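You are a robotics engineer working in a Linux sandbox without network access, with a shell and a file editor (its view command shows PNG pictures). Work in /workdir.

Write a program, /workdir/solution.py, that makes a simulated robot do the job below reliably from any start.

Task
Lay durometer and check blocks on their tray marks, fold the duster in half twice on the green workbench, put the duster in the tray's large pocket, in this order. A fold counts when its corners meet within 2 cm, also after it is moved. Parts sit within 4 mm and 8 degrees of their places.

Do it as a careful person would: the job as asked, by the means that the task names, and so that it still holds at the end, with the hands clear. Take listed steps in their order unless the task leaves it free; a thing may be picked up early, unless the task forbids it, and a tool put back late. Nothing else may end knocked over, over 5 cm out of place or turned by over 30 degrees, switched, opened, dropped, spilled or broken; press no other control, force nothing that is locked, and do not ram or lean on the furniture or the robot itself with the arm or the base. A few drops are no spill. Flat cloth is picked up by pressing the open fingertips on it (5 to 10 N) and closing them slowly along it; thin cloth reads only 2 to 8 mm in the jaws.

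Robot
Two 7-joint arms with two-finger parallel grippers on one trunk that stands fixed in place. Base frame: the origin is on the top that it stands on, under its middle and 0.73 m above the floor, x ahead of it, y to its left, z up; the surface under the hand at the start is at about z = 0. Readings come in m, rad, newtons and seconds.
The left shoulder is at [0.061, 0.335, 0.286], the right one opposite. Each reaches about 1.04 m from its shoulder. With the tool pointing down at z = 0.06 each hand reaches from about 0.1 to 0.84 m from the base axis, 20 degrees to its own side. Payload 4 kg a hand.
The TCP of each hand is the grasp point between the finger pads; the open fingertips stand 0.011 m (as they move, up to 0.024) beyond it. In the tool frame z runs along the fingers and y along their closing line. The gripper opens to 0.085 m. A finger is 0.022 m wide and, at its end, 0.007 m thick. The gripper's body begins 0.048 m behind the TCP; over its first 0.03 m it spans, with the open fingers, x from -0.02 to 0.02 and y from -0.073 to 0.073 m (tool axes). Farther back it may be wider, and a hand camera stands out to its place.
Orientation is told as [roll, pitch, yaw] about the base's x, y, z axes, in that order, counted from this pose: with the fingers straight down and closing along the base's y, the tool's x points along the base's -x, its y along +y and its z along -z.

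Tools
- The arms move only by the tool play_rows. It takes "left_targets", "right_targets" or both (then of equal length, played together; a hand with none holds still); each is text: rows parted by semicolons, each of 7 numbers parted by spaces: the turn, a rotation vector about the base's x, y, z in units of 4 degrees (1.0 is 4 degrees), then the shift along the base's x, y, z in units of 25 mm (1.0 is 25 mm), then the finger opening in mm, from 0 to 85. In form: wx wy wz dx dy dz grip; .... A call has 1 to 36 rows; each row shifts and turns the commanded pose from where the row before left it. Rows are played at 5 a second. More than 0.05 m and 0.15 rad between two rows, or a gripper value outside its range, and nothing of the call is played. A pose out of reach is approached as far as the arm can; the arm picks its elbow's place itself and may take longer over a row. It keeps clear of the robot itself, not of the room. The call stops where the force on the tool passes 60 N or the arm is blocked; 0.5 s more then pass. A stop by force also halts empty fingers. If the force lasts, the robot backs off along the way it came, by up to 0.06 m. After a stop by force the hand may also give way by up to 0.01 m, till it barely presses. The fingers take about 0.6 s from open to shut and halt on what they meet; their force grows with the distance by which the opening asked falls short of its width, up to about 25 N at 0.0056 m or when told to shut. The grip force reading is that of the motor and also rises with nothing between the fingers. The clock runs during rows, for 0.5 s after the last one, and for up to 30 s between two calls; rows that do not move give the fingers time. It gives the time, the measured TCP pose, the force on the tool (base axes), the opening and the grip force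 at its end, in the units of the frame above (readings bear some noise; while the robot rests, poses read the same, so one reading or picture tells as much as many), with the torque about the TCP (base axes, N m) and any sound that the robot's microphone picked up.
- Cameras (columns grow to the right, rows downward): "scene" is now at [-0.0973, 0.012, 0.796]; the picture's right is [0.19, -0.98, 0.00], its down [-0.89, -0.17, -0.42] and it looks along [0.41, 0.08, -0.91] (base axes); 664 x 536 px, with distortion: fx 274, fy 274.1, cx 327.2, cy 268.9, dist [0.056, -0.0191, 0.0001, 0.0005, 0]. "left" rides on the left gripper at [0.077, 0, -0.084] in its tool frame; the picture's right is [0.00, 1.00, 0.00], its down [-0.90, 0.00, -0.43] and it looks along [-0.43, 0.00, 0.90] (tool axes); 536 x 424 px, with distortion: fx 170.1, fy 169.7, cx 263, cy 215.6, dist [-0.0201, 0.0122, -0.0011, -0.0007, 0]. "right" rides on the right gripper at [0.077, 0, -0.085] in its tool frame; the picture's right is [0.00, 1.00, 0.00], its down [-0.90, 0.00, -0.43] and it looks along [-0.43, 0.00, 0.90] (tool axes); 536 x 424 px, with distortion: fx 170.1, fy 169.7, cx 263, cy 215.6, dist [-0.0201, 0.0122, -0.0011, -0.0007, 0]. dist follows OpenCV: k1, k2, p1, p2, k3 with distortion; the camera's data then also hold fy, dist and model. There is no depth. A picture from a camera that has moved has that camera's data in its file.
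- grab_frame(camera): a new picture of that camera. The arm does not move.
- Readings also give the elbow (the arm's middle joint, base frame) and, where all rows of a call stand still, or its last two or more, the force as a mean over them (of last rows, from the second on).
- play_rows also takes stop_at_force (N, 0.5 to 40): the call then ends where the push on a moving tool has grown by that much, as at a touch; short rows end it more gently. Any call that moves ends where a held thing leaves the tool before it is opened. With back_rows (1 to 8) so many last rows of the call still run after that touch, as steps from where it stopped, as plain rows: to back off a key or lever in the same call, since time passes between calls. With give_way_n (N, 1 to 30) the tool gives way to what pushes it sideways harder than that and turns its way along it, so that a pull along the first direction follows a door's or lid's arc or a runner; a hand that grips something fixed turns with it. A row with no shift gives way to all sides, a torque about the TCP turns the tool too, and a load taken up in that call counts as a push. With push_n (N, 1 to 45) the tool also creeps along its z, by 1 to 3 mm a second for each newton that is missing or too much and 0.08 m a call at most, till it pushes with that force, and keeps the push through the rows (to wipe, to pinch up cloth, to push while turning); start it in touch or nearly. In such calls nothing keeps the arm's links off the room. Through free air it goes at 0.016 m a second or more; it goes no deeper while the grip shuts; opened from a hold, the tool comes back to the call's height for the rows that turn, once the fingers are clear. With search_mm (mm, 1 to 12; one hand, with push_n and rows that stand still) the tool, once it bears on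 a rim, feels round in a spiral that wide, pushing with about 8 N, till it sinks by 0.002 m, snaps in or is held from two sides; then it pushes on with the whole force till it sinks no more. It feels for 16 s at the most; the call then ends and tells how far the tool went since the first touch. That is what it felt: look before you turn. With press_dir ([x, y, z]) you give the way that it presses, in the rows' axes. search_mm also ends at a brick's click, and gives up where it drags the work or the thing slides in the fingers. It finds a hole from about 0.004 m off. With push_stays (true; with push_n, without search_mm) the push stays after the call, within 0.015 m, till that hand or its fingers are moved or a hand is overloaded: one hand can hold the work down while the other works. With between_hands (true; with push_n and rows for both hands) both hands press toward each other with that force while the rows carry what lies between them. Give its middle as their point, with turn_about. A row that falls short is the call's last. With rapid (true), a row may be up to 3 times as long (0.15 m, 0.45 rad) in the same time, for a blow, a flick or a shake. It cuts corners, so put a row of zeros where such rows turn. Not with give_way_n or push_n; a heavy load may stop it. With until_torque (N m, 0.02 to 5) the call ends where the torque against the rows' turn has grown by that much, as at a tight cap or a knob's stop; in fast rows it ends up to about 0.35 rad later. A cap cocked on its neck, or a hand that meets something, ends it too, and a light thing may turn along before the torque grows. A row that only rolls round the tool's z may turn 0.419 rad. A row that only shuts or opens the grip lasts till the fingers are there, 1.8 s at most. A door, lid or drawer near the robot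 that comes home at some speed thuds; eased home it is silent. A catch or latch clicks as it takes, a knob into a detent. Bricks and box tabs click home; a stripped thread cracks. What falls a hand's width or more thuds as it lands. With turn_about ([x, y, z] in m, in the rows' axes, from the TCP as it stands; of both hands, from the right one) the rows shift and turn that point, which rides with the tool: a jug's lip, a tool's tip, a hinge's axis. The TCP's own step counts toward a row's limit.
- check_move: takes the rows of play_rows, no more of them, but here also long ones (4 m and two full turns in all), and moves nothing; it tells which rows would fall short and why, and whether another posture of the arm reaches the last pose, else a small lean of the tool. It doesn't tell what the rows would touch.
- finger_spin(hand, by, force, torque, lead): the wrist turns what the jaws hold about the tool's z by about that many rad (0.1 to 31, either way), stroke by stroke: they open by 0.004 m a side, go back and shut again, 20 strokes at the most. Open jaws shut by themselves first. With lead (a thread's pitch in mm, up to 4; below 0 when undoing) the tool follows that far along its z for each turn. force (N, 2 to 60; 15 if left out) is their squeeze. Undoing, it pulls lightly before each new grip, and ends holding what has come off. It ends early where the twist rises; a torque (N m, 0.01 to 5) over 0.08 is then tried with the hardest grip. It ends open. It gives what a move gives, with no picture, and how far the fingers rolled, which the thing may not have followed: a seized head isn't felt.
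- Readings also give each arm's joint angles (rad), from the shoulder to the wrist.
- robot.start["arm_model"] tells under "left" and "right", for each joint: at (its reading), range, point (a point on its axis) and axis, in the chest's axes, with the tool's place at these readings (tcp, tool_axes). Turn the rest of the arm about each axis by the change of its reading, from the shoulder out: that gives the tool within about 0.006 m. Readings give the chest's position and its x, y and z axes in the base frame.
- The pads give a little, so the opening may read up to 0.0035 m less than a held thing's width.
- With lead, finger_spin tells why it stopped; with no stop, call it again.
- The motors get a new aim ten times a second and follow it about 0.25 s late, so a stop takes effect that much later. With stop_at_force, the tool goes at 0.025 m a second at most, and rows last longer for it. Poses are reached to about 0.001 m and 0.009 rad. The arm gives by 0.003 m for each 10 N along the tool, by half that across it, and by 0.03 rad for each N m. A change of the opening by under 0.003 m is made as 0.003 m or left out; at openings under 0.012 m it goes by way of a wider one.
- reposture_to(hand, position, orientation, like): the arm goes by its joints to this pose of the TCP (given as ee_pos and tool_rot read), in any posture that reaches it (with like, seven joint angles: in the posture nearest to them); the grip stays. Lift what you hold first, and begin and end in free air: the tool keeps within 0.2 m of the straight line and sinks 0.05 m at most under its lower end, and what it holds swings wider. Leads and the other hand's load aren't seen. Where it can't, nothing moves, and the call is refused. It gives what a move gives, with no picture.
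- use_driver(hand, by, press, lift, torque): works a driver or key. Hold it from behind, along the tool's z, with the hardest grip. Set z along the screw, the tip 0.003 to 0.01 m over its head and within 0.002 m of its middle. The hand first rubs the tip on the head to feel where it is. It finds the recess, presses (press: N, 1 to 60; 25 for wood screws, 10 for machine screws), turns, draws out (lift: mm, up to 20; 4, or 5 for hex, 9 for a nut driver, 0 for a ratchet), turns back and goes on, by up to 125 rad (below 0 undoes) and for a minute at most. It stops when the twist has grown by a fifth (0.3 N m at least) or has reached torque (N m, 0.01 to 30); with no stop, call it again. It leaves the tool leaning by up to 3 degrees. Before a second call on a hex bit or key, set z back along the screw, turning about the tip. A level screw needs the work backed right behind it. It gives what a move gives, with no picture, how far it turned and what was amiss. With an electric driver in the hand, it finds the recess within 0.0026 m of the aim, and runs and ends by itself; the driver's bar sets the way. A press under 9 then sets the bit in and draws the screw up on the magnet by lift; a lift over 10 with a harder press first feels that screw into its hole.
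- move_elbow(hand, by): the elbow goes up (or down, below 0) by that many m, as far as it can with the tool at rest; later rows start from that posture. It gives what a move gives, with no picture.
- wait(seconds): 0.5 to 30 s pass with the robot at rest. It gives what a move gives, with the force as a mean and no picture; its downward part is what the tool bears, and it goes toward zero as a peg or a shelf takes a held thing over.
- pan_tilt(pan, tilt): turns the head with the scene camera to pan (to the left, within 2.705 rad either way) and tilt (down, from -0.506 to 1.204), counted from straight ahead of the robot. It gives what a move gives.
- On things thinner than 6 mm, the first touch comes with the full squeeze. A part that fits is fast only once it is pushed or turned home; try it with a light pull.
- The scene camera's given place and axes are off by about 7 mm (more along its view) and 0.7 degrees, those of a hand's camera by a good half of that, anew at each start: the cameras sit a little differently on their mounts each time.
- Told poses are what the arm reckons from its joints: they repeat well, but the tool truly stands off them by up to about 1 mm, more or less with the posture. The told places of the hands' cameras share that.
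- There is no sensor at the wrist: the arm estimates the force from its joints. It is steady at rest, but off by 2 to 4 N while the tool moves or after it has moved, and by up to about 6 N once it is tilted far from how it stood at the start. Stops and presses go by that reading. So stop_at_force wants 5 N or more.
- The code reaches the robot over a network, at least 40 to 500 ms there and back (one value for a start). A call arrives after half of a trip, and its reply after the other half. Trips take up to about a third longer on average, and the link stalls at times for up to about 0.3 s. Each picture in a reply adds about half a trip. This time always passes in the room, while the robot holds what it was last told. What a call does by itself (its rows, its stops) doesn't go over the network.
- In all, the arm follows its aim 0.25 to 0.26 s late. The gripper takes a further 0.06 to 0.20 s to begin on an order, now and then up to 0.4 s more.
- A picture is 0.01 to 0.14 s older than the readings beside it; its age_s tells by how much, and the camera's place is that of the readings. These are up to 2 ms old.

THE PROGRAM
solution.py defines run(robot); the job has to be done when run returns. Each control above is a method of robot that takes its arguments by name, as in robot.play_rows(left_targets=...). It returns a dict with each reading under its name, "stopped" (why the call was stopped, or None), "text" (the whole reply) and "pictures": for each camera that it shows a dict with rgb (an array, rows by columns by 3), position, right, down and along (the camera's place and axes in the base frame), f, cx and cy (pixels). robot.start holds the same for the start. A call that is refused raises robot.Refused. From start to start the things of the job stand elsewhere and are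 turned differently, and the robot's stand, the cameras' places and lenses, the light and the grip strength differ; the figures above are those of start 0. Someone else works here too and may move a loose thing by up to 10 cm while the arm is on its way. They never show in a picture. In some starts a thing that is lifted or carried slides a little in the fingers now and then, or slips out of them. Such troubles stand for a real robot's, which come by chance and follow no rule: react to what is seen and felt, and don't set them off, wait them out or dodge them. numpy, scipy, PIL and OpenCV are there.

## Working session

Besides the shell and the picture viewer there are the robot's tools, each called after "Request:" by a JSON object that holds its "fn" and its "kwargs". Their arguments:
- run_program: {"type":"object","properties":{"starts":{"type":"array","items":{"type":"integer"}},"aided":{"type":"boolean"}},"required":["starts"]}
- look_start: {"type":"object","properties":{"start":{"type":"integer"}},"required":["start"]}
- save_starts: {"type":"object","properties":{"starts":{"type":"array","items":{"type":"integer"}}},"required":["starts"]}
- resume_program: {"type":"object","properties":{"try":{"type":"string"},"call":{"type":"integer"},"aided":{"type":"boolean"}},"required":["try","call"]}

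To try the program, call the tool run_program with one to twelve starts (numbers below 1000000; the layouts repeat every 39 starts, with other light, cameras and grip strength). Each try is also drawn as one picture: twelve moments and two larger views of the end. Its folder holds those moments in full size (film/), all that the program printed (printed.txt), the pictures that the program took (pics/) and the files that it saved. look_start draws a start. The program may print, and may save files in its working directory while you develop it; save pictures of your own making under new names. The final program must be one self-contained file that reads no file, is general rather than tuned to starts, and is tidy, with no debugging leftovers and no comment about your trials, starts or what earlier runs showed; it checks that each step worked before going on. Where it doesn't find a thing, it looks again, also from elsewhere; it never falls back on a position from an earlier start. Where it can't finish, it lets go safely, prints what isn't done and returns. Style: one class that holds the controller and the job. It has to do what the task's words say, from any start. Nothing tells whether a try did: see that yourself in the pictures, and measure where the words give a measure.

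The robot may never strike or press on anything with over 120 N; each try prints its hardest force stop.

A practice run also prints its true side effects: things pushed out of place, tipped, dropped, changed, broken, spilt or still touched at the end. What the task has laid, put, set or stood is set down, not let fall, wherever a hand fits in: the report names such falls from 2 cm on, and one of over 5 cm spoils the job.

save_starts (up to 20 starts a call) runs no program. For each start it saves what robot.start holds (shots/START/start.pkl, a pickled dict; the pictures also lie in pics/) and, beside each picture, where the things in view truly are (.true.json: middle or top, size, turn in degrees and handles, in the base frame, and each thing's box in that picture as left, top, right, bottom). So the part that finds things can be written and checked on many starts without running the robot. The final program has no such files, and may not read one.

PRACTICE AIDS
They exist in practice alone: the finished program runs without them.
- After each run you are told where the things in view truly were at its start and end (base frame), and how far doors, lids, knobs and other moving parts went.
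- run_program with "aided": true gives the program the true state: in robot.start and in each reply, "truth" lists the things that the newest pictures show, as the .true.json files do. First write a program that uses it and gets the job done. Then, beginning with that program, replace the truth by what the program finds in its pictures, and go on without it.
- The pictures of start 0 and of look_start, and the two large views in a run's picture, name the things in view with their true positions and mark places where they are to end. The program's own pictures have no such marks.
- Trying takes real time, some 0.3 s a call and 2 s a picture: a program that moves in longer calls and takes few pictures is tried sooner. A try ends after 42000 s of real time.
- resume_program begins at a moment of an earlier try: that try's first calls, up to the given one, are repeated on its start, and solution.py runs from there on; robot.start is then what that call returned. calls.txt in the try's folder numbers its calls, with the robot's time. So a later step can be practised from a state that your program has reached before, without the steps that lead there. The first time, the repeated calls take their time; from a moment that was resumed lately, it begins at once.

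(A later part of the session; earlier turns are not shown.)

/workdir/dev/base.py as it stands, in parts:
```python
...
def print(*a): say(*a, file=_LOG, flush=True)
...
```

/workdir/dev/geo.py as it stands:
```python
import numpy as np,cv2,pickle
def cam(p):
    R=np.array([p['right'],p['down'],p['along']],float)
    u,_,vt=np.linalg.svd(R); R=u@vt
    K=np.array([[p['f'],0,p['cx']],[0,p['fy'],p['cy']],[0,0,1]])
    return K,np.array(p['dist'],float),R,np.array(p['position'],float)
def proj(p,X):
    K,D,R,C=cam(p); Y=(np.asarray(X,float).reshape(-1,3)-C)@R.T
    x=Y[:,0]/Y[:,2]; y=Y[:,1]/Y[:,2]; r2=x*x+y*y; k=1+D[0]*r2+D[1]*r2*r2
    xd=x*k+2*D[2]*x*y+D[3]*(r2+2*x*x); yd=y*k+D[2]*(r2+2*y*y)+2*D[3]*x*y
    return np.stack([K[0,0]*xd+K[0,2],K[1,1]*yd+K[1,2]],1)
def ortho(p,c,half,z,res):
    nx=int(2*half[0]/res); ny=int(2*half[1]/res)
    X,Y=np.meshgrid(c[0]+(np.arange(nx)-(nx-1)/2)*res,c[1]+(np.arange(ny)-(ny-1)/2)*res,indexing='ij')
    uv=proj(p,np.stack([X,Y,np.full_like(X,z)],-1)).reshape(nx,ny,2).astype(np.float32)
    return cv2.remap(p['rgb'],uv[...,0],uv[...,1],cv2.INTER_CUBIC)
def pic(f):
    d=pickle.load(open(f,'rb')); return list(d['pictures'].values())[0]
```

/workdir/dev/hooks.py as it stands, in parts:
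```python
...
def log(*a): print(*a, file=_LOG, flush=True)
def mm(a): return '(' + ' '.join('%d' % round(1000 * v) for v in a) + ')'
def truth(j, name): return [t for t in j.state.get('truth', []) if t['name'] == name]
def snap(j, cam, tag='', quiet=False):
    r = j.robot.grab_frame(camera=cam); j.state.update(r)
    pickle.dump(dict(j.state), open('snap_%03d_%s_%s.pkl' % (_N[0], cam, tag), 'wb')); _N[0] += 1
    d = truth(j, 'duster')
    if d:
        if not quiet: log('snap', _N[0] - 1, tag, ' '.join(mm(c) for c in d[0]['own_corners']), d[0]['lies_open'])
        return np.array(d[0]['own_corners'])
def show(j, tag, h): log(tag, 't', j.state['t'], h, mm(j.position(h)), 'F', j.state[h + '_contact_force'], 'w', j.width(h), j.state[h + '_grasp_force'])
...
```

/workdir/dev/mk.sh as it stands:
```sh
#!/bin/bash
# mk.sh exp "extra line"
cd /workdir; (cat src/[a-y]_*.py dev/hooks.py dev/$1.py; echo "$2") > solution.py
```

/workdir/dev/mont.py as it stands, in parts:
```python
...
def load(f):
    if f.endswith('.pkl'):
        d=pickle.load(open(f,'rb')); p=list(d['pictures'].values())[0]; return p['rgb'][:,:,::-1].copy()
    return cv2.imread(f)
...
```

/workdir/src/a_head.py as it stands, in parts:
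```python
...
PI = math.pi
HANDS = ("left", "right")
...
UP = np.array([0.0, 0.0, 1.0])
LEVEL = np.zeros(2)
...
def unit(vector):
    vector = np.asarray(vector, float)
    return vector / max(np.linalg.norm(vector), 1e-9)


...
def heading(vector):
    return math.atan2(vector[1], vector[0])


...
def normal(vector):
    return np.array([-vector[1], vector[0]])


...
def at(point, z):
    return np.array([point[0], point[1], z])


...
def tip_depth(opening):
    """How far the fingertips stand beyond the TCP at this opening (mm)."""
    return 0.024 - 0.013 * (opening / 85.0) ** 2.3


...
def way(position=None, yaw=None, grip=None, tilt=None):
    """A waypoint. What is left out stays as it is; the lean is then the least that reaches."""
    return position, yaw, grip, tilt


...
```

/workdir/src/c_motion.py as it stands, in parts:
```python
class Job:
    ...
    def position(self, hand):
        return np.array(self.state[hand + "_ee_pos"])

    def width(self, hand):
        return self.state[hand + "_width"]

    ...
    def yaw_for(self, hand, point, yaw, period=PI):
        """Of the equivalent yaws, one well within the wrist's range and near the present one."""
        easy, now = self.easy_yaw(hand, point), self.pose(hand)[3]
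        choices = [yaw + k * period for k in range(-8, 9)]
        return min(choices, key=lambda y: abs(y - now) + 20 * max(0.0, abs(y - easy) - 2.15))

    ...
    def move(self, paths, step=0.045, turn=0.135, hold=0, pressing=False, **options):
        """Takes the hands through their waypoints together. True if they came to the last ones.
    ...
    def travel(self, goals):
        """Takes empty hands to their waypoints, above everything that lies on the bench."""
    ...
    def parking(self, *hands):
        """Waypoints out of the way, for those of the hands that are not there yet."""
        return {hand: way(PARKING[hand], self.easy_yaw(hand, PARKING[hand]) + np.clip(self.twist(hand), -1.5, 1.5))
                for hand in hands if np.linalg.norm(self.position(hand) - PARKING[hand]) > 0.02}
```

View /workdir/runs/025_start9/film.png

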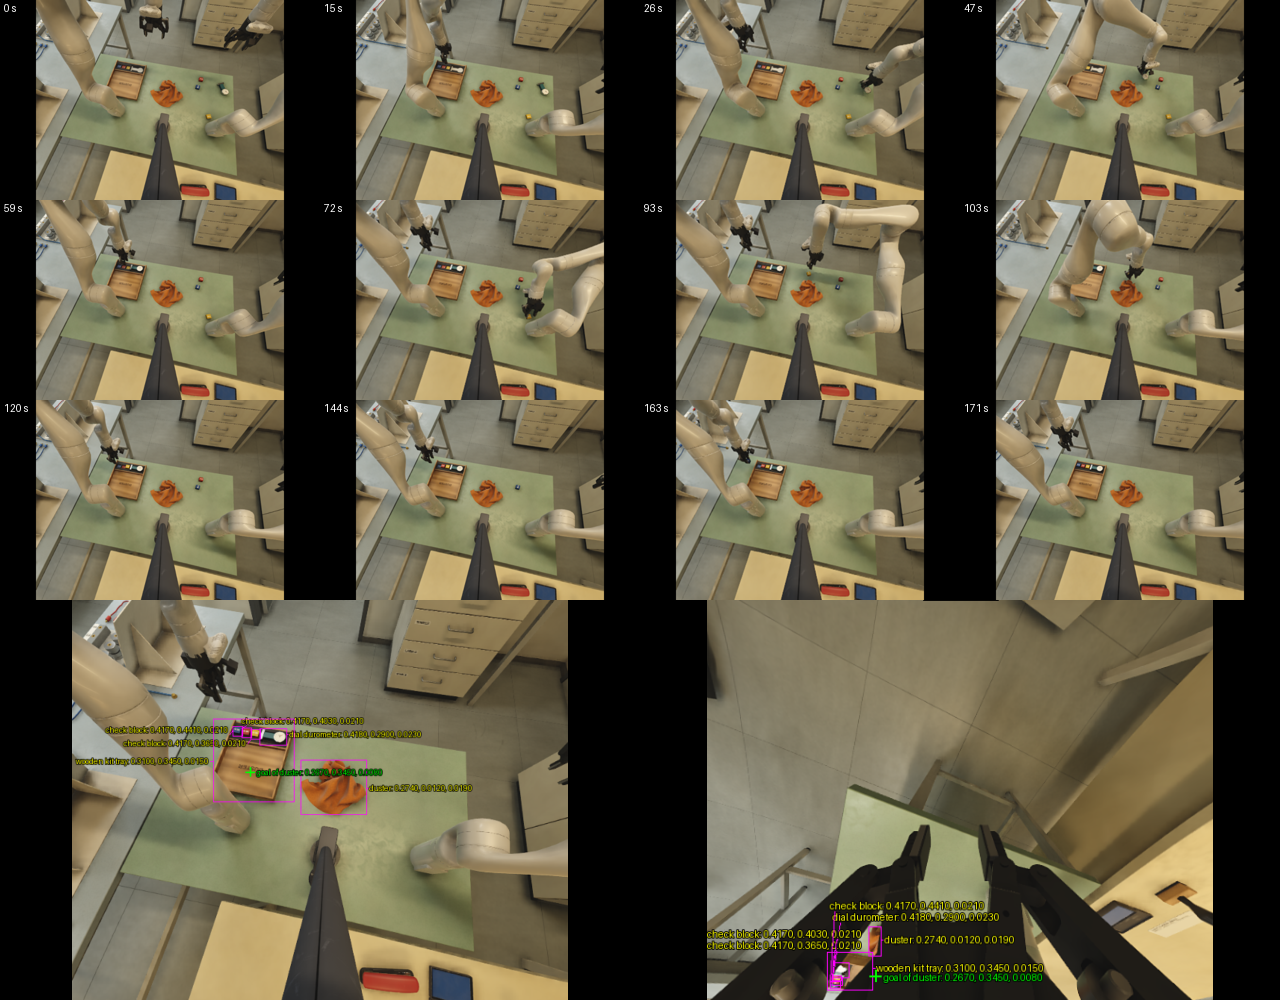

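```bash
cd /workdir && cat runs/025_start9/log.txt | cut -c1-220 | tail -30; ls runs/00[4-8]*; cat dev/e4.py dev/e5.py
```

```text
  SHORT t 68.3 None ["right hand out of reach, approached as far as the arm can: row 1 (row 1: the arm would meet the robot's body; short by 0.002 m and 0.14 rad)"]
    right miss [ 0.109  0.098  0.025  0.723 -0.961  0.649] aim [-0.018 -0.362  0.085  3.464  0.301 -0.632] [0.703, 0.757, -1.037, 2.431, 0.529, 1.079, -1.222]
68 part [view16 yellow [0.1409, -0.2969] 0.0000] -> P(137.2 -301.7 a-69.0 z0) err [-1.8 -1.7] yaw 3.0 z 0.01 tilt 0
76 pick [yellow P(140.9 -296.9 a-71.5 z0) 0] -> [H(r y -0.60 1.6) False] w 0.0291
83 lower [H(r y -0.60 1.6) [0.43, 0.03] 0.0000 2.0715] -> -0.0006 
98 calibrate [right [0.43, 0.03] 0.0200] -> None [ 0.0018 -0.0009 -0.0051 -0.0009  0.0033 -0.0017]
103 part [view22 yellow [0.43, 0.03] 0.0000] -> P(430.3 28.5 a-151.9 z0) err [-0.7 -0.5] yaw 0.1 z 0.01 tilt 0
108 pick [yellow P(430.0 30.0 a208.7 z0) 0] -> [H(l y 0.00 0.0) True] w 0.0288
113 mark [view23 yellow [0.4184, 0.3647]] -> P(417.1 365.6 a90.1 z11) held rel [-0.8  0.3] z -0.0219 yaw 0.3 tilt 1
117 lower [H(l y 0.00 0.0) [0.4171, 0.3656] 0.0110 1.5720] -> 0.0109 
119 part [view24 yellow [0.4171, 0.3656] 0.0110] -> P(417.8 365.5 a90.0 z11) err [0.8 0.5] yaw 0.0 z 0.021 tilt 0
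119 seated [yellow] -> True 
119 lay [yellow] -> None 
122 part [view26 red [0.4336, -0.2241] 0.0000] -> P(429.5 -228.9 a89.6 z0) err [1.5 0.1] yaw 0.6 z 0.01 tilt 0
127 part [view27 red [0.4295, -0.2289] 0.0000] -> P(428.7 -228.4 a89.8 z0) err [0.7 0.6] yaw 0.8 z 0.01 tilt 0
132 pick [red P(429.5 -228.9 a89.6 z0) 0] -> [H(l r 0.00 0.0) True] w 0.0288
137 mark [view28 red [0.417, 0.4041]] -> P(417.4 403.7 a90.1 z11) held rel [-0.4  0.3] z -0.0219 yaw -0.2 tilt 1
141 lower [H(l r 0.00 0.0) [0.4174, 0.4037] 0.0110 1.5729] -> 0.0112 touch
144 part [view29 red [0.4174, 0.4037] 0.0110] -> P(417.2 403.4 a90.0 z11) err [0.2 0.4] yaw -0.0 z 0.021 tilt 0
144 seated [red] -> True 
144 lay [red] -> None 
147 part [view31 blue [0.3609, -0.2052] 0.0000] -> P(355.9 -209.6 a-6.9 z0) err [0.9 0.4] yaw 0.1 z 0.01 tilt 0
152 part [view32 blue [0.3559, -0.2096] 0.0000] -> P(355.2 -209.2 a-7.1 z0) err [0.2 0.8] yaw -0.1 z 0.01 tilt 0
157 pick [blue P(355.9 -209.6 a-6.9 z0) 0] -> [H(l b 0.00 0.0) True] w 0.0288
163 mark [view33 blue [0.4173, 0.4422]] -> P(416.9 441.1 a89.9 z11) held rel [-0.6  0. ] z -0.0214 yaw -0.2 tilt 0
166 lower [H(l b 0.00 0.0) [0.4169, 0.4411] 0.0110 1.5689] -> 0.0113 
169 part [view34 blue [0.4169, 0.4411] 0.0110] -> P(417.1 441.3 a90.0 z11) err [0.1 0.3] yaw 0.0 z 0.021 tilt 0
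169 seated [blue] -> True 
169 lay [blue] -> None 
done 171.2 481.27906346321106
runs/004_start0:
calls.txt
film
film.png
pics
printed.txt
snap_000_left_tray.pkl
snap_001_right_dur.pkl
snap_002_left_tray.pkl
snap_003_right_red.pkl
snap_004_left_tray.pkl
snap_005_right_yel.pkl
snap_006_left_tray.pkl
snap_007_right_blue.pkl
snap_008_right_corner.pkl
snap_009_right_touch.pkl
snap_010_right_shut.pkl
snap_011_scene_hang.pkl
snap_012_left_hang.pkl
snap_013_right_hang.pkl
solution.py

runs/005_start10:
calls.txt
film
film.png
pics
printed.txt
snap_000_right_start.pkl
snap_001_scene_hang.pkl
snap_002_left_laid.pkl
snap_003_scene_hang.pkl
snap_004_right_laid.pkl
solution.py

runs/005_start20:
calls.txt
film
film.png
pics
printed.txt
snap_000_right_start.pkl
snap_001_scene_hang.pkl
snap_002_left_laid.pkl
snap_003_scene_hang.pkl
snap_004_right_laid.pkl
solution.py

runs/005_start31:
calls.txt
film
film.png
pics
printed.txt
snap_000_right_start.pkl
snap_001_scene_hang.pkl
snap_002_left_laid.pkl
snap_003_scene_hang.pkl
snap_004_right_laid.pkl
solution.py

runs/005_start5:
calls.txt
film
film.png
pics
printed.txt
snap_000_right_start.pkl
snap_001_scene_hang.pkl
snap_002_left_laid.pkl
snap_003_scene_hang.pkl
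snap_004_right_laid.pkl
solution.py

runs/006_start1:
calls.txt
film
film.png
pics
printed.txt
snap_000_scene_up.pkl
snap_001_scene_wide.pkl
snap_002_scene_laid.pkl
snap_003_left_pinched.pkl
snap_004_left_folded.pkl
snap_005_left_released.pkl
snap_006_scene_released.pkl
solution.py

runs/006_start11:
calls.txt
film
film.png
pics
printed.txt
snap_000_scene_up.pkl
snap_001_scene_wide.pkl
snap_002_scene_laid.pkl
snap_003_left_pinched.pkl
snap_004_left_folded.pkl
snap_005_left_released.pkl
snap_006_scene_released.pkl
solution.py

runs/006_start14:
calls.txt
film
film.png
pics
printed.txt
snap_000_scene_up.pkl
snap_001_scene_wide.pkl
snap_002_scene_laid.pkl
snap_003_left_pinched.pkl
snap_004_left_folded.pkl
snap_005_left_released.pkl
snap_006_scene_released.pkl
solution.py

runs/006_start22:
calls.txt
film
film.png
pics
printed.txt
snap_000_scene_up.pkl
snap_001_scene_wide.pkl
snap_002_scene_laid.pkl
snap_003_left_pinched.pkl
snap_004_left_folded.pkl
snap_005_left_released.pkl
snap_006_scene_released.pkl
solution.py

runs/006_start23:
calls.txt
film
film.png
pics
printed.txt
snap_000_scene_up.pkl
snap_001_scene_wide.pkl
snap_002_scene_laid.pkl
snap_003_left_pinched.pkl
snap_004_left_folded.pkl
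snap_005_left_released.pkl
snap_006_scene_released.pkl
solution.py

runs/006_start25:
calls.txt
film
film.png
pics
printed.txt
snap_000_scene_up.pkl
snap_001_scene_wide.pkl
snap_002_scene_laid.pkl
snap_003_left_pinched.pkl
snap_004_left_folded.pkl
snap_005_left_released.pkl
snap_006_scene_released.pkl
solution.py

runs/006_start31:
calls.txt
film
film.png
pics
printed.txt
snap_000_scene_miss.pkl
snap_001_scene_up.pkl
snap_002_scene_wide.pkl
snap_003_scene_laid.pkl
snap_004_left_pinched.pkl
snap_005_left_folded.pkl
snap_006_left_released.pkl
snap_007_scene_released.pkl
solution.py

runs/006_start7:
calls.txt
film
film.png
pics
printed.txt
snap_000_scene_up.pkl
snap_001_scene_wide.pkl
snap_002_scene_laid.pkl
snap_003_left_pinched.pkl
snap_004_left_folded.pkl
snap_005_left_released.pkl
snap_006_scene_released.pkl
solution.py

runs/007_start1:
calls.txt
film
film.png
log.txt
pics
printed.txt
snap_000_scene_begin.pkl
snap_001_left_pinched.pkl
snap_002_right_pinched.pkl
snap_003_scene_up.pkl
snap_004_left_up.pkl
snap_005_left_down.pkl
snap_006_scene_laid.pkl
snap_007_left_laid.pkl
solution.py

runs/008_start1:
calls.txt
film
film.png
log.txt
pics
printed.txt
snap_000_scene_begin.pkl
snap_001_scene_up.pkl
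snap_002_scene_down.pkl
snap_003_left_laid.pkl
snap_004_right_edge.pkl
snap_005_right_after.pkl
snap_006_right_edge.pkl
snap_007_right_after.pkl
snap_008_right_edge.pkl
snap_009_right_after.pkl
snap_010_right_edge.pkl
snap_011_right_after.pkl
snap_012_right_edge.pkl
snap_013_right_after.pkl
snap_014_right_edge.pkl
snap_015_right_after.pkl
solution.py
def run(robot):
    b = Base(robot)
    C, m = corners(b, 'begin')
    idx = {'left': 1, 'right': 0}; s = {'left': -1, 'right': 1}
    spec = {h: (C[idx[h]][:2] + 0.012 * np.array([-1, s[h]]), ang([-1, s[h]])) for h in HANDS}
    pinch(b, spec, 40)
    corners(b, 'pinched', 'left'); b.snap('right', 'pinched')
    X = 0.55; yw = 0
    b.move({'left': ([X, yw + 0.14, 0.38], None, None), 'right': ([X, yw - 0.14, 0.38], None, None)}, step=0.04, hold=2)
    for h in HANDS: b.show('up', h)
    corners(b, 'up'); b.snap('left', 'up')
    arc(b, {'left': (X, yw + 0.14), 'right': (X, yw - 0.14)}, np.array([-1, 0]), 0.315, extra=0.01)
    corners(b, 'down', 'left')
    release(b, HANDS, up=0.15)
    C, m = corners(b, 'laid'); b.snap('left', 'laid'); print(sides(C))
def run(robot):
    b = Base(robot)
    C, m = corners(b, 'begin')
    idx = {'left': 1, 'right': 0}; s = {'left': -1, 'right': 1}
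    spec = {h: (C[idx[h]][:2] + 0.012 * np.array([-1, s[h]]), ang([-1, s[h]])) for h in HANDS}
    pinch(b, spec, 40)
    X = 0.15; yw = 0.01; hw = 0.157
    def both(*pts, **kw): b.move({h: [([x, yw - s[h] * hw, z], None, None) for x, z in pts] for h in HANDS}, **kw)
    both((0.42, 0.1), (0.25, 0.39), (X, 0.39), step=0.035, hold=2)
    for h in HANDS: b.show('up', h)
    corners(b, 'up')
    both((X + 0.03, 0.34), (X + 0.09, 0.32), (X + 0.39, 0.04), (X + 0.42, 0.03), step=0.035)
    corners(b, 'down')
    release(b, HANDS, up=0.2)
    C, m = corners(b, 'laid', 'left'); print(sides(C))
    h = 'right'
    for k, (d, ins, w) in enumerate([(0.05, 0.015, 40), (0.065, 0.015, 40), (0.08, 0.015, 40), (0.095, 0.015, 40), (0.11, 0.022, 50), (0.125, 0.03, 40)]):
        u = unit((C[3] - C[0])[:2]); v = unit((C[1] - C[0])[:2])
        p = C[0][:2] + d * u + ins * v
        pinch(b, {h: (p, ang(v))}, w, above=0.045)
        q = b.pos(h)
        b.move({h: (q + [0, -0.005, 0.03], None, None)}); b.show('edge %s %s %s' % (d, ins, w), h)
        corners(b, 'edge', 'right')
        b.move({h: [(q + [0, -ins, 0.004], None, None), (None, None, w), (None, None, w), (None, None, w), (q + [0, -ins, 0.02], None, w)]})
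        C, m = corners(b, 'after', 'right')
```

```bash
cd /workdir
cat > dev/x3.py <<'E'
def pinch(j, spots, w, press=0.0025, n=5):
    def P(h, ww, dz):
        p, y = spots[h]
        return way(at(p, tip_depth(ww) + dz), y, ww, LEVEL)
    j.move({h: [P(h, w, 0.05), P(h, w, 0.008), P(h, w, -0.001)] for h in spots}, step=[0.045, 0.03, 0.005], hold=1)
    dz = {h: j.position(h)[2] - tip_depth(w) for h in spots}
    for h in spots: show(j, 'down dz %.1f' % (dz[h] * 1000), h)
    j.move({h: [P(h, ww, dz[h] - press) for ww in np.linspace(w, 6, n + 1)] + [P(h, 0, dz[h] + 0.001)] for h in spots}, pressing=True, hold=1)
    for h in spots: show(j, 'shut', h)
def sweep(j, ends, d, pts, **kw):
    return j.move({h: [way(at(ends[h] + np.array(d) * s, z + 0.024)) for s, z in pts] for h in ends}, **kw)
def letgo(j, hs, w=22, up=0.1):
    q = {h: j.position(h) for h in hs}
    j.move({h: [way(grip=w), way(q[h] + 0.003 * UP), way(q[h] + 0.015 * UP), way(q[h] + up * UP)] for h in hs}, step=0.03)
def gaps(C, pairs): return ' '.join(mm(C[a] - C[b]) for a, b in pairs)
def run(robot):
    j = Job(robot); j.grip = {h: 0 for h in HANDS}
    j.move({h: way(j.position(h) + 0.006 * UP) for h in HANDS}); letgo(j, HANDS, up=0.15)
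    C = snap(j, 'left', 'flat'); log(truth(j, 'duster'))
    L, R = C[[1, 2], :2].mean(0), C[[0, 3], :2].mean(0); v = unit(L - R)
    spots = {'left': L - 0.016 * v, 'right': R + 0.016 * v}
    pinch(j, {h: (p, j.yaw_for(h, p, heading(v))) for h, p in spots.items()}, W1)
    snap(j, 'left', 'pinch')
    sweep(j, spots, (1, 0), [(0, 0.05), (0.04, 0.12), (0.11, 0.18)], step=0.03, hold=2)
    snap(j, 'left', 'hang'); snap(j, 'scene', 'hang')
    sweep(j, spots, (1, 0), [(0.11, 0.15), (0.07, 0.12), (-0.07, 0.025), (-0.09, 0.008)], step=0.025)
    C = snap(j, 'left', 'laid'); print('laid', gaps(C, [(1, 2), (0, 3)]), j.width('left'), j.width('right'))
    letgo(j, HANDS, 30, 0.2)
    C = snap(j, 'left', 'f1'); snap(j, 'right', 'f1'); print('f1', gaps(C, [(1, 2), (0, 3)]))
    m = C[:, :2].mean(0); v = unit((C[1] + C[2] - C[0] - C[3])[:2]); p = m + normal(v) * 0.08
    j.travel({**j.parking('right'), 'left': way(at(p, 0.12), j.yaw_for('left', p, heading(v) + PI / 2), W2)})
    pinch(j, {'left': (p, j.yaw_for('left', p, heading(v) + PI / 2))}, W2)
    snap(j, 'left', 'pinch2')
    sweep(j, {'left': p}, (0, -1), [(0, 0.05), (0.04, 0.12), (0.11, 0.18)], step=0.03, hold=2)
    snap(j, 'left', 'hang2'); snap(j, 'scene', 'hang2')
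    sweep(j, {'left': p}, (0, -1), [(0.11, 0.15), (0.07, 0.12), (-0.07, 0.025), (-0.09, 0.01)], step=0.025)
    C = snap(j, 'left', 'laid2'); print('laid2', gaps(C, [(1, 0), (2, 0), (3, 0)]), j.width('left'))
    letgo(j, ['left'], 30, 0.2)
    C = snap(j, 'left', 'f2'); print('f2', gaps(C, [(1, 0), (2, 0), (3, 0)]))
E
dev/mk.sh x3 "W1,W2=55,60"; cat dev/view.py
```

```text
import sys,glob; sys.path.insert(0,'/workdir/dev')
from geo import *; from mont import *
cols,w=int(sys.argv[1]),int(sys.argv[2])
ims=[];lab=[]
for f in sys.argv[3:]:
    d=pickle.load(open(f,'rb')); p=pic(f)
    im=p['rgb'][:,:,::-1].copy()
    for du in [t for t in d.get('truth',[]) if t['name']=='duster']:
        for k,q in enumerate(proj(p,du['own_corners'])):
            if np.abs(q).max()<2000: cv2.circle(im,tuple(np.round(q).astype(int)),3,(255,0,0),1)
    im=im[:380,120:580] if im.shape[1]>600 else im[:330]
    ims.append(im); lab.append(f.split('start',1)[1][:-4].replace('snap_',''))
cv2.imwrite('/workdir/v/a.png',mont(ims,cols,w,lab))
```

Request:
{"fn": "resume_program", "kwargs": {"try": "008_start1", "call": 18, "aided": true}}

```text
start 1: the program ran to its end; ended at 86 s after 25 calls; force stops 0; side effects: none; picture: runs/026_start1/film.png
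truly, at the start (base frame, m): dial durometer middle [0.224, -0.268, 0.012], turned -125.0 degrees; check block middle [0.483, -0.281, 0.01], turned 13.0 degrees; check block middle [0.556, -0.268, 0.01], turned -35.0 degrees; check block middle [0.372, -0.202, 0.01], turned 148.0 degrees; duster middle [0.405, -0.043, 0.018], its own corners [[0.502, -0.046, 0.021], [0.406, 0.041, 0.001], [0.3, 0.073, 0.001], [0.411, -0.181, 0.001]], 36% lying open; green workbench top [0.27, 0.083, 0.0], turned 90.0 degrees; tray's large pocket top [0.367, 0.345, 0.008], turned 90.0 degrees; wooden kit tray middle [0.41, 0.345, 0.015], turned 90.0 degrees
truly, at the end (base frame, m): dial durometer middle [0.224, -0.268, 0.012], turned -125.0 degrees; check block middle [0.483, -0.281, 0.01], turned 13.0 degrees; check block middle [0.556, -0.268, 0.01], turned -35.0 degrees; check block middle [0.372, -0.202, 0.01], turned 148.0 degrees; duster middle [0.402, -0.001, 0.003], its own corners [[0.502, -0.13, 0.001], [0.481, 0.149, 0.001], [0.471, 0.149, 0.005], [0.457, -0.166, 0.001]], 48% lying open; green workbench top [0.27, 0.083, 0.0], turned 90.0 degrees; tray's large pocket top [0.367, 0.345, 0.008], turned 90.0 degrees; wooden kit tray middle [0.41, 0.345, 0.015], turned 90.0 degrees
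laid (12 6 -2) (34 13 0) 0.0019 0.0019
f1 (10 7 -3) (34 13 0)
laid2 (-21 279 0) (-31 279 4) (-45 -36 0) 0.0
f2 (-21 279 0) (-31 279 4) (-45 -36 0)
```

```bash
cd /workdir; cat runs/026_start1/log.txt | cut -c1-700; python3 dev/view.py 4 380 runs/026_start1/snap_00[0-8]*.pkl runs/026_start1/snap_011*.pkl
```

```text
snap 0 flat (574 -159 1) (590 160 1) (267 165 1) (262 -165 1) 0.97
[{'name': 'duster', 'centre': [0.428, -0.001, 0.001], 'corners': [[0.267, 0.165, 0.001], [0.262, -0.165, 0.001], [0.574, -0.162, 0.016], [0.59, 0.16, 0.001]], 'top_z': 0.016, 'own_corners': [[0.574, -0.159, 0.001], [0.59, 0.16, 0.001], [0.267, 0.165, 0.001], [0.262, -0.165, 0.001]], 'lies_open': 0.97}]
down dz 2.0 t 53.8 left (429 146 21) F [-4.5, -1.1, 8.6] w 0.0555 1.6
down dz -0.3 t 53.8 right (418 -145 19) F [2.1, -2.3, 6.7] w 0.0645 4.3
shut t 57.3 left (429 147 26) F [-3.5, -1.9, -2.8] w 0.0019 29.4
shut t 57.3 right (419 -145 25) F [1.3, -0.1, 2.8] w 0.0025 3.7
snap 1 pinch (575 -158 1) (569 162 1) (288 168 1) (285 -165 1) 0.87
snap 2 hang (525 -157 17) (534 166 37) (517 157 34) (516 -174 45) 0.1
snap 3 hang (525 -157 17) (538 166 37) (522 157 33) (517 -174 45) 0.1
snap 4 laid (493 -160 1) (482 168 1) (470 162 3) (459 -173 1) 0.51
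snap 5 f1 (493 -160 1) (483 165 1) (473 158 4) (459 -173 1) 0.53
snap 6 f1 (493 -160 1) (483 165 1) (473 158 4) (459 -173 1) 0.53
down dz 2.0 t 73.8 left (397 -3 20) F [-4.2, -1.5, 6.3] w 0.0605 1.2
shut t 77.1 left (398 -2 28) F [-4.1, -1.2, 1.1] w 0.0071 4.5
snap 7 pinch2 (501 -129 1) (481 148 1) (470 148 4) (456 -164 1) 0.47
  SHORT t 78.3 stopped in row 3 (left hand): the held thing left the tool; the commanded pose is now the measured one []
    left miss [-0.     0.1   -0.112 -0.     0.005  0.003] aim [ 0.397 -0.112  0.204 -0.007 -0.    -0.   ] [0.326, 0.808, -0.778, 1.667, 0.67, 0.958, 1.794]
snap 8 hang2 (502 -130 1) (481 149 1) (471 149 5) (457 -166 1) 0.48
snap 9 hang2 (502 -130 1) (481 149 1) (471 149 5) (457 -166 1) 0.48
snap 10 laid2 (502 -130 1) (481 149 1) (471 149 5) (457 -166 1) 0.48
snap 11 f2 (502 -130 1) (481 149 1) (471 149 5) (457 -166 1) 0.48
```

View /workdir/v/a.png

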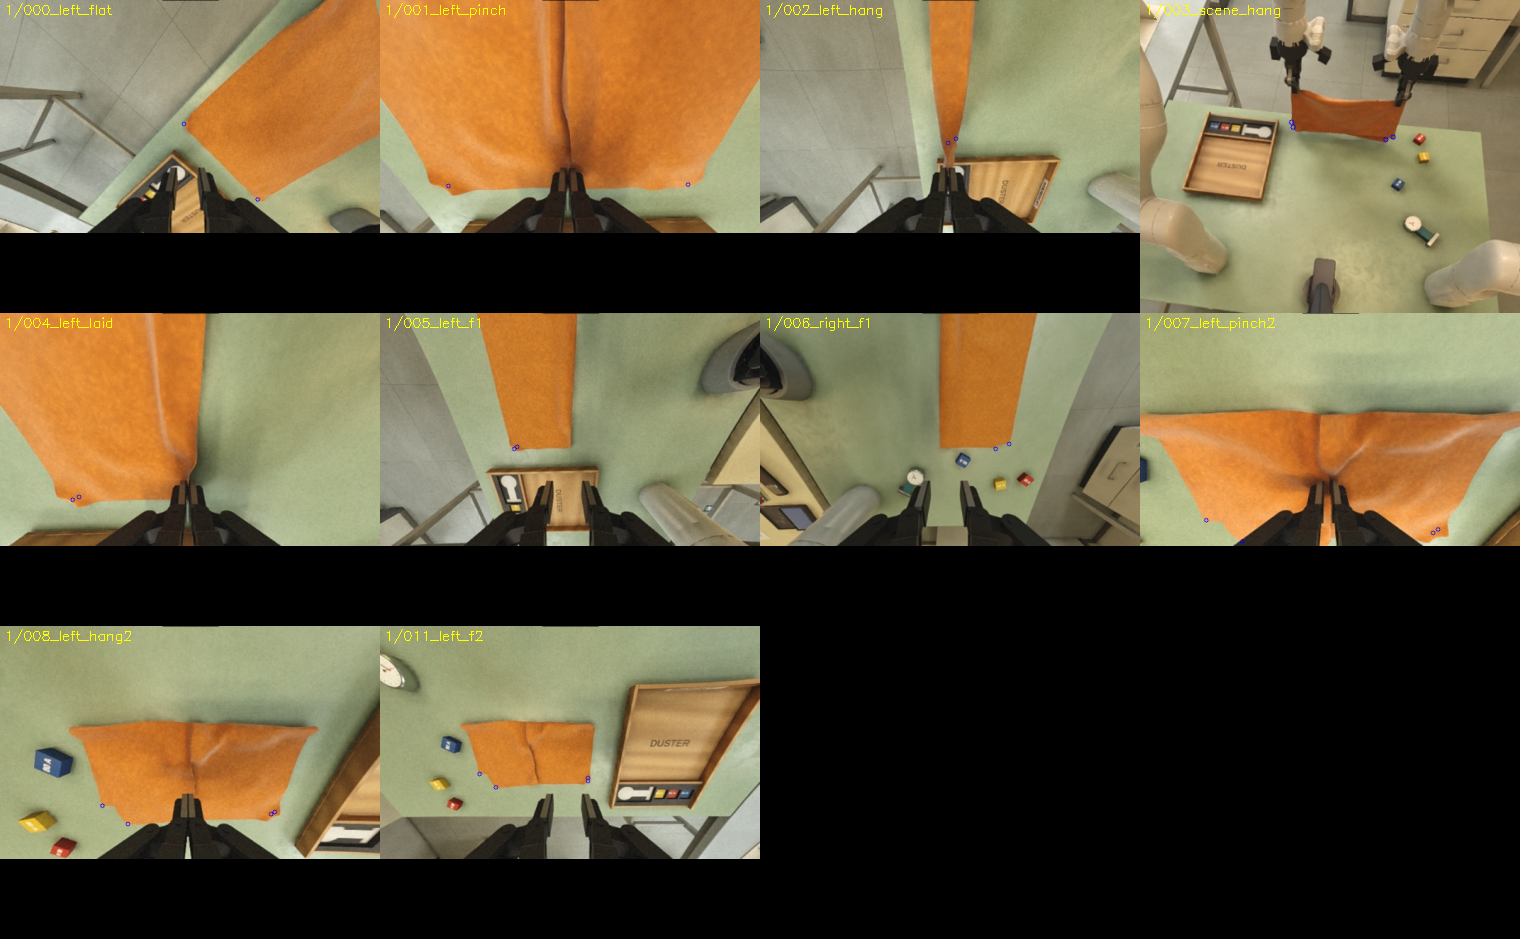

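```bash
cd /workdir && python3 - <<'E'
import glob,pickle,numpy as np
D=[]
for f in glob.glob('runs/0[01]*/snap*.pkl')+glob.glob('runs/02[0-2,6]*/snap*.pkl'):
    try: d=pickle.load(open(f,'rb'))
    except Exception as e: continue
    for t in d.get('truth',[]):
        if t['name']=='duster':
            for c in t['corners']:
                D.append(round(float(np.linalg.norm(np.array(t['own_corners'])-c,axis=1).min()*1000)))
D=np.array(D); print(len(D)); print([(int(k),int((D==k).sum())) for k in np.unique(D) if 0<k<70])
E
```

```text
1060
[(7, 2), (8, 6), (9, 6), (10, 1), (11, 5), (13, 8), (14, 13), (15, 29), (16, 34), (17, 5), (18, 1), (19, 1), (20, 2), (21, 4), (23, 5), (24, 3), (26, 2), (27, 6), (28, 6), (29, 5), (30, 5), (31, 7), (32, 8), (33, 8), (34, 1), (35, 2), (36, 2), (37, 1), (39, 4), (40, 2), (41, 2), (42, 1), (43, 2), (44, 4), (45, 1), (46, 1), (47, 2), (48, 3), (49, 25), (50, 4), (51, 2), (52, 6), (53, 2), (54, 1), (55, 6), (56, 1), (57, 2), (58, 13), (59, 2), (60, 1), (61, 3), (62, 4), (63, 2), (65, 3), (66, 6), (69, 2)]
```

```bash
cd /workdir && grep -h "down\|shut" runs/01[7-9]_start1/log.txt runs/02[0-2]_start1/log.txt | cut -c1-120 | head -24; cat runs/026_start1/calls.txt | tail -26 | tr '\n' ';'
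```

```text
down dz -0.1 t 73.4 left (532 161 23) F [-5.2, -0.5, 6.5] w 0.0409 0.9
down dz 0.1 t 73.4 right (526 -145 24) F [-1.7, -2.0, 5.9] w 0.0403 0.2
shut t 75.4 left (533 162 25) F [-1.9, -2.8, -0.1] w 0.0015 29.8
shut t 75.4 right (528 -145 26) F [0.5, 0.0, 0.9] w 0.0028 30.1
down dz 1.7 t 74.0 left (519 146 21) F [-4.6, -0.7, 8.8] w 0.0549 1.7
down dz 1.9 t 74.0 right (513 -129 21) F [-2.3, -1.7, 10.0] w 0.0555 1.6
shut t 77.9 left (517 144 26) F [-2.0, -3.3, -1.0] w 0.0025 28.4
shut t 77.9 right (512 -128 26) F [1.2, 3.1, -0.3] w 0.0059 3.8
down dz 1.8 t 73.4 left (531 159 23) F [-5.1, -1.0, 7.9] w 0.0418 1.5
down dz 1.9 t 73.4 right (525 -142 23) F [-0.8, -1.9, 9.4] w 0.0428 1.4
shut t 76.3 left (530 156 27) F [-3.1, -5.4, 0.1] w 0.0019 29.8
shut t 76.3 right (524 -139 26) F [0.2, 4.7, 0.1] w 0.0019 30.1
down dz -0.0 t 73.9 left (522 151 18) F [-4.3, -1.7, 5.0] w 0.0651 1.1
down dz 0.6 t 73.9 right (518 -134 19) F [0.8, -1.2, 4.9] w 0.0651 1.6
shut t 75.9 left (523 150 25) F [-3.0, -4.1, -0.6] w 0.0031 5.6
shut t 75.9 right (517 -134 26) F [1.5, 3.9, 1.8] w 0.0019 28.4
down dz -0.6 t 73.9 left (517 146 13) F [-5.1, -0.7, 5.4] w 0.0803 1.5
down dz 0.2 t 73.9 right (512 -129 14) F [0.9, -1.8, 5.1] w 0.0803 2.2
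shut t 76.4 left (518 144 26) F [-3.2, -4.6, 1.5] w 0.0056 5.5
shut t 76.4 right (512 -128 26) F [-0.2, 3.1, 0.4] w 0.004 5.0
18 46.0 s play_rows;19 46.8 s play_rows;20 50.2 s play_rows;21 50.3 s grab_frame;22 53.8 s play_rows;23 57.3 s play_rows;24 57.4 s grab_frame;25 60.2 s play_rows;26 60.3 s grab_frame;27 60.4 s grab_frame;28 63.8 s play_rows;29 63.9 s grab_frame;30 66.9 s play_rows;31 67.0 s grab_frame;32 67.1 s grab_frame;33 71.9 s play_rows;34 73.8 s play_rows;35 77.1 s play_rows;36 77.1 s grab_frame;37 78.3 s play_rows;38 78.4 s grab_frame;39 78.5 s grab_frame;40 82.3 s play_rows;41 82.4 s grab_frame;42 85.4 s play_rows;43 85.5 s grab_frame;
```

```bash
cd /workdir
cat > dev/x3.py <<'E'
def pinch(j, spots, w, press=0.0015, n=7):
    def P(h, ww, dz):
        p, y = spots[h]
        return way(at(p, tip_depth(ww) + dz), y, ww, LEVEL)
    j.move({h: [P(h, w, 0.05), P(h, w, 0.008), P(h, w, -0.001)] for h in spots}, step=[0.045, 0.03, 0.005], hold=1)
    dz = {h: j.position(h)[2] - tip_depth(1000 * j.width(h)) for h in spots}
    for h in spots: show(j, 'down dz %.1f' % (dz[h] * 1000), h)
    j.move({h: [P(h, ww, dz[h] - 0.001 - press) for ww in np.linspace(w, 14, n + 1)] + [P(h, 0, dz[h] - 0.001)] for h in spots}, pressing=True, hold=1)
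    for h in spots: show(j, 'shut', h)
def sweep(j, ends, d, pts, **kw):
    return j.move({h: [way(at(ends[h] + np.array(d) * s, z + 0.024)) for s, z in pts] for h in ends}, **kw)
def letgo(j, hs, w=22, up=0.1):
    q = {h: j.position(h) for h in hs}
    j.move({h: [way(grip=w), way(q[h] + 0.003 * UP), way(q[h] + 0.015 * UP), way(q[h] + up * UP)] for h in hs}, step=0.03)
def gaps(C, pairs): return ' '.join(mm(C[a] - C[b]) for a, b in pairs)
def f1(j):
    j.grip = {h: 0 for h in HANDS}
    j.move({h: way(j.position(h) + 0.006 * UP) for h in HANDS}); letgo(j, HANDS, up=0.15)
    C = snap(j, 'left', 'flat'); C[0, 0] = 0.586
    L, R = C[[1, 2], :2].mean(0), C[[0, 3], :2].mean(0); v = unit(L - R)
    spots = {'left': L - 0.016 * v, 'right': R + 0.016 * v}
    pinch(j, {h: (p, j.yaw_for(h, p, heading(v))) for h, p in spots.items()}, 59)
    snap(j, 'left', 'pinch'); snap(j, 'right', 'pinch')
    sweep(j, spots, (1, 0), [(0, 0.05), (0.04, 0.12), (0.11, 0.17)], step=0.03, hold=2)
    snap(j, 'left', 'hang')
    sweep(j, spots, (1, 0), [(0.11, 0.15), (0.07, 0.12), (-0.07, 0.025), (-0.09, 0.008)], step=0.025)
    C = snap(j, 'left', 'laid'); print('laid', gaps(C, [(1, 2), (0, 3)]), j.width('left'), j.width('right'))
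    letgo(j, HANDS, 30, 0.2)
def f2(j):
    C = snap(j, 'left', 'f1'); snap(j, 'right', 'f1'); print('f1', gaps(C, [(1, 2), (0, 3)]))
    m = C[:, :2].mean(0); v = unit((C[1] + C[2] - C[0] - C[3])[:2]); n = normal(v)
    if TWO:
        ends = {'left': m + n * 0.148, 'right': m + n * 0.02}; yaws = {'left': heading(n) - PI, 'right': heading(n)}
    else:
        ends = {'left': m + n * ALONG}; yaws = {'left': heading(n)}
    spots = {h: (ends[h], j.yaw_for(h, ends[h], yaws[h], 2 * PI)) for h in ends}; log(spots)
    if TWO:
        j.travel({h: way(at(ends[h] + v * (0.1 if h == 'left' else -0.1), 0.12), spots[h][1], W2) for h in ends})
    else: j.travel({**j.parking('right'), 'left': way(at(ends['left'], 0.12), spots['left'][1], W2)})
    pinch(j, spots, W2, PRESS)
    snap(j, 'left', 'pinch2')
    sweep(j, ends, (0, -1), [(0, 0.05), (0.04, 0.12), (0.11, 0.17)], step=0.03, hold=2)
    snap(j, 'left', 'hang2'); snap(j, 'scene', 'hang2')
    sweep(j, ends, (0, -1), [(0.11, 0.15), (0.07, 0.12), (-0.07, 0.025), (-0.09, 0.01)], step=0.025)
    C = snap(j, 'left', 'laid2'); print('laid2', gaps(C, [(1, 0), (2, 0), (3, 0)]), j.width('left'))
    letgo(j, list(ends), 30, 0.2)
    C = snap(j, 'left', 'f2'); print('f2', gaps(C, [(1, 0), (2, 0), (3, 0)]))
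def run(robot):
    j = Job(robot)
    if F1: f1(j)
    f2(j)
E
dev/mk.sh x3 "F1,TWO,ALONG,W2,PRESS=1,0,0.08,59,0.0015"
```

```text
(no output)
```

Request:
{"fn": "resume_program", "kwargs": {"try": "008_start1", "call": 18, "aided": true}}

```text
start 1: the program ran to its end; ended at 87 s after 25 calls; force stops 0; side effects: none; picture: runs/027_start1/film.png
truly, at the start (base frame, m): dial durometer middle [0.224, -0.268, 0.012], turned -125.0 degrees; check block middle [0.483, -0.281, 0.01], turned 13.0 degrees; check block middle [0.556, -0.268, 0.01], turned -35.0 degrees; check block middle [0.372, -0.202, 0.01], turned 148.0 degrees; duster middle [0.405, -0.043, 0.018], its own corners [[0.502, -0.046, 0.021], [0.406, 0.041, 0.001], [0.3, 0.073, 0.001], [0.411, -0.181, 0.001]], 36% lying open; green workbench top [0.27, 0.083, 0.0], turned 90.0 degrees; tray's large pocket top [0.367, 0.345, 0.008], turned 90.0 degrees; wooden kit tray middle [0.41, 0.345, 0.015], turned 90.0 degrees
truly, at the end (base frame, m): dial durometer middle [0.224, -0.268, 0.012], turned -125.0 degrees; check block middle [0.483, -0.281, 0.01], turned 13.0 degrees; check block middle [0.556, -0.268, 0.01], turned -35.0 degrees; check block middle [0.372, -0.202, 0.01], turned 148.0 degrees; duster middle [0.384, 0.021, 0.01], its own corners [[0.478, -0.055, 0.001], [0.401, -0.047, 0.001], [0.409, -0.052, 0.001], [0.446, -0.062, 0.002]], 24% lying open; green workbench top [0.27, 0.083, 0.0], turned 90.0 degrees; tray's large pocket top [0.367, 0.345, 0.008], turned 90.0 degrees; wooden kit tray middle [0.41, 0.345, 0.015], turned 90.0 degrees
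laid (8 -13 -4) (6 0 0) 0.0019 0.0019
f1 (8 -13 -4) (6 0 0)
laid2 (-77 8 2) (-70 4 0) (-33 -7 1) 0.0047
f2 (-77 8 0) (-69 3 0) (-32 -7 1)
```

```bash
cd /workdir; cat runs/027_start1/log.txt | cut -c1-200; python3 dev/view.py 4 380 runs/027_start1/snap_00[2,5-9]*.pkl runs/027_start1/snap_01*.pkl; tail -26 runs/027_start1/calls.txt | tr '\n' ';'
```

```text
snap 0 flat (574 -159 1) (590 160 1) (267 165 1) (262 -165 1) 0.97
down dz 2.0 t 53.6 left (428 147 20) F [-4.2, 0.0, 6.7] w 0.0592 1.3
down dz 1.9 t 53.6 right (425 -145 20) F [1.6, -0.8, 7.1] w 0.0589 1.6
shut t 57.7 left (428 146 26) F [-3.1, -2.3, 0.9] w 0.0019 29.9
shut t 57.7 right (425 -145 25) F [1.4, 0.4, 3.8] w 0.0019 30.4
snap 1 pinch (567 -165 1) (564 161 1) (295 168 1) (290 -167 1) 0.84
snap 2 pinch (567 -165 1) (564 161 1) (295 168 1) (290 -167 1) 0.84
snap 3 hang (531 -174 42) (533 148 28) (515 152 25) (528 -177 36) 0.13
snap 4 laid (465 -171 1) (467 146 1) (459 159 5) (459 -171 1) 0.48
snap 5 f1 (465 -171 1) (467 146 1) (459 159 5) (459 -171 1) 0.49
snap 6 f1 (465 -171 1) (467 146 1) (459 159 5) (459 -171 1) 0.49
{'left': (array([ 0.38250038, -0.00900271]), 3.1385014733274557)}
down dz 2.3 t 74.2 left (383 -10 21) F [-3.6, -2.5, 5.1] w 0.0595 1.1
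shut t 77.8 left (383 -9 26) F [-2.3, -1.6, -1.0] w 0.0043 6.2
snap 7 pinch2 (481 -140 1) (453 131 1) (443 149 6) (458 -146 1) 0.41
snap 8 hang2 (451 -156 32) (392 -94 13) (396 -92 1) (434 -132 24) 0.1
snap 9 hang2 (450 -154 31) (394 -94 13) (396 -92 1) (434 -128 24) 0.1
snap 10 laid2 (478 -54 1) (401 -46 3) (408 -50 1) (445 -61 2) 0.23
snap 11 f2 (478 -55 1) (401 -47 1) (409 -52 1) (446 -62 2) 0.24
18 46.0 s play_rows;19 46.8 s play_rows;20 50.2 s play_rows;21 50.3 s grab_frame;22 53.6 s play_rows;23 57.7 s play_rows;24 57.8 s grab_frame;25 57.9 s grab_frame;26 60.5 s play_rows;27 60.6 s grab_frame;28 63.8 s play_rows;29 63.9 s grab_frame;30 67.2 s play_rows;31 67.3 s grab_frame;32 67.4 s grab_frame;33 72.2 s play_rows;34 74.2 s play_rows;35 77.8 s play_rows;36 77.9 s grab_frame;37 80.5 s play_rows;38 80.6 s grab_frame;39 80.7 s grab_frame;40 83.5 s play_rows;41 83.6 s grab_frame;42 86.4 s play_rows;43 86.5 s grab_frame;
```

View /workdir/v/a.png

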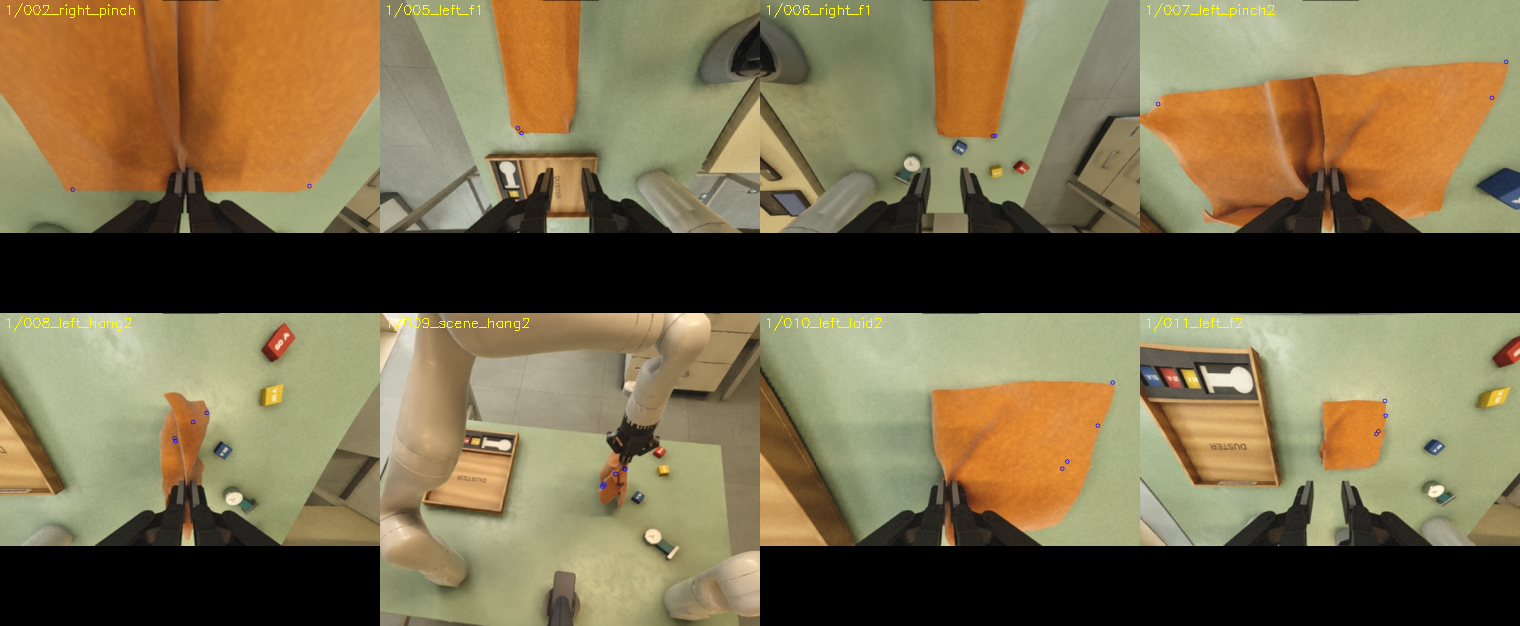

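```bash
cd /workdir && sed -i "s/^    if F1: f1(j)/    if F1: f1(j)\n    else: j.grip = {h: 30 for h in HANDS}/" dev/x3.py && dev/mk.sh x3 "F1,TWO,ALONG,W2,PRESS=0,1,0.08,59,0.0015"
```

```text
(no output)
```

Request:
{"fn": "resume_program", "kwargs": {"try": "027_start1", "call": 30, "aided": true}}

```text
start 1: the program ran to its end; ended at 87 s after 13 calls; force stops 0; side effects: none; picture: runs/028_start1/film.png
truly, at the start (base frame, m): dial durometer middle [0.224, -0.268, 0.012], turned -125.0 degrees; check block middle [0.483, -0.281, 0.01], turned 13.0 degrees; check block middle [0.556, -0.268, 0.01], turned -35.0 degrees; check block middle [0.372, -0.202, 0.01], turned 148.0 degrees; duster middle [0.405, -0.043, 0.018], its own corners [[0.502, -0.046, 0.021], [0.406, 0.041, 0.001], [0.3, 0.073, 0.001], [0.411, -0.181, 0.001]], 36% lying open; green workbench top [0.27, 0.083, 0.0], turned 90.0 degrees; tray's large pocket top [0.367, 0.345, 0.008], turned 90.0 degrees; wooden kit tray middle [0.41, 0.345, 0.015], turned 90.0 degrees
truly, at the end (base frame, m): dial durometer middle [0.224, -0.268, 0.012], turned -125.0 degrees; check block middle [0.483, -0.281, 0.01], turned 13.0 degrees; check block middle [0.556, -0.268, 0.01], turned -35.0 degrees; check block middle [0.372, -0.202, 0.01], turned 148.0 degrees; duster middle [0.387, 0.019, 0.005], its own corners [[0.467, -0.065, 0.001], [0.452, -0.047, 0.005], [0.445, -0.069, 0.001], [0.438, -0.07, 0.001]], 27% lying open; green workbench top [0.27, 0.083, 0.0], turned 90.0 degrees; tray's large pocket top [0.367, 0.345, 0.008], turned 90.0 degrees; wooden kit tray middle [0.41, 0.345, 0.015], turned 90.0 degrees
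f1 (8 -13 -4) (6 0 0)
laid2 (-15 18 5) (-22 -3 0) (-29 -4 0) 0.0025
f2 (-15 18 4) (-22 -4 0) (-29 -5 0)
```

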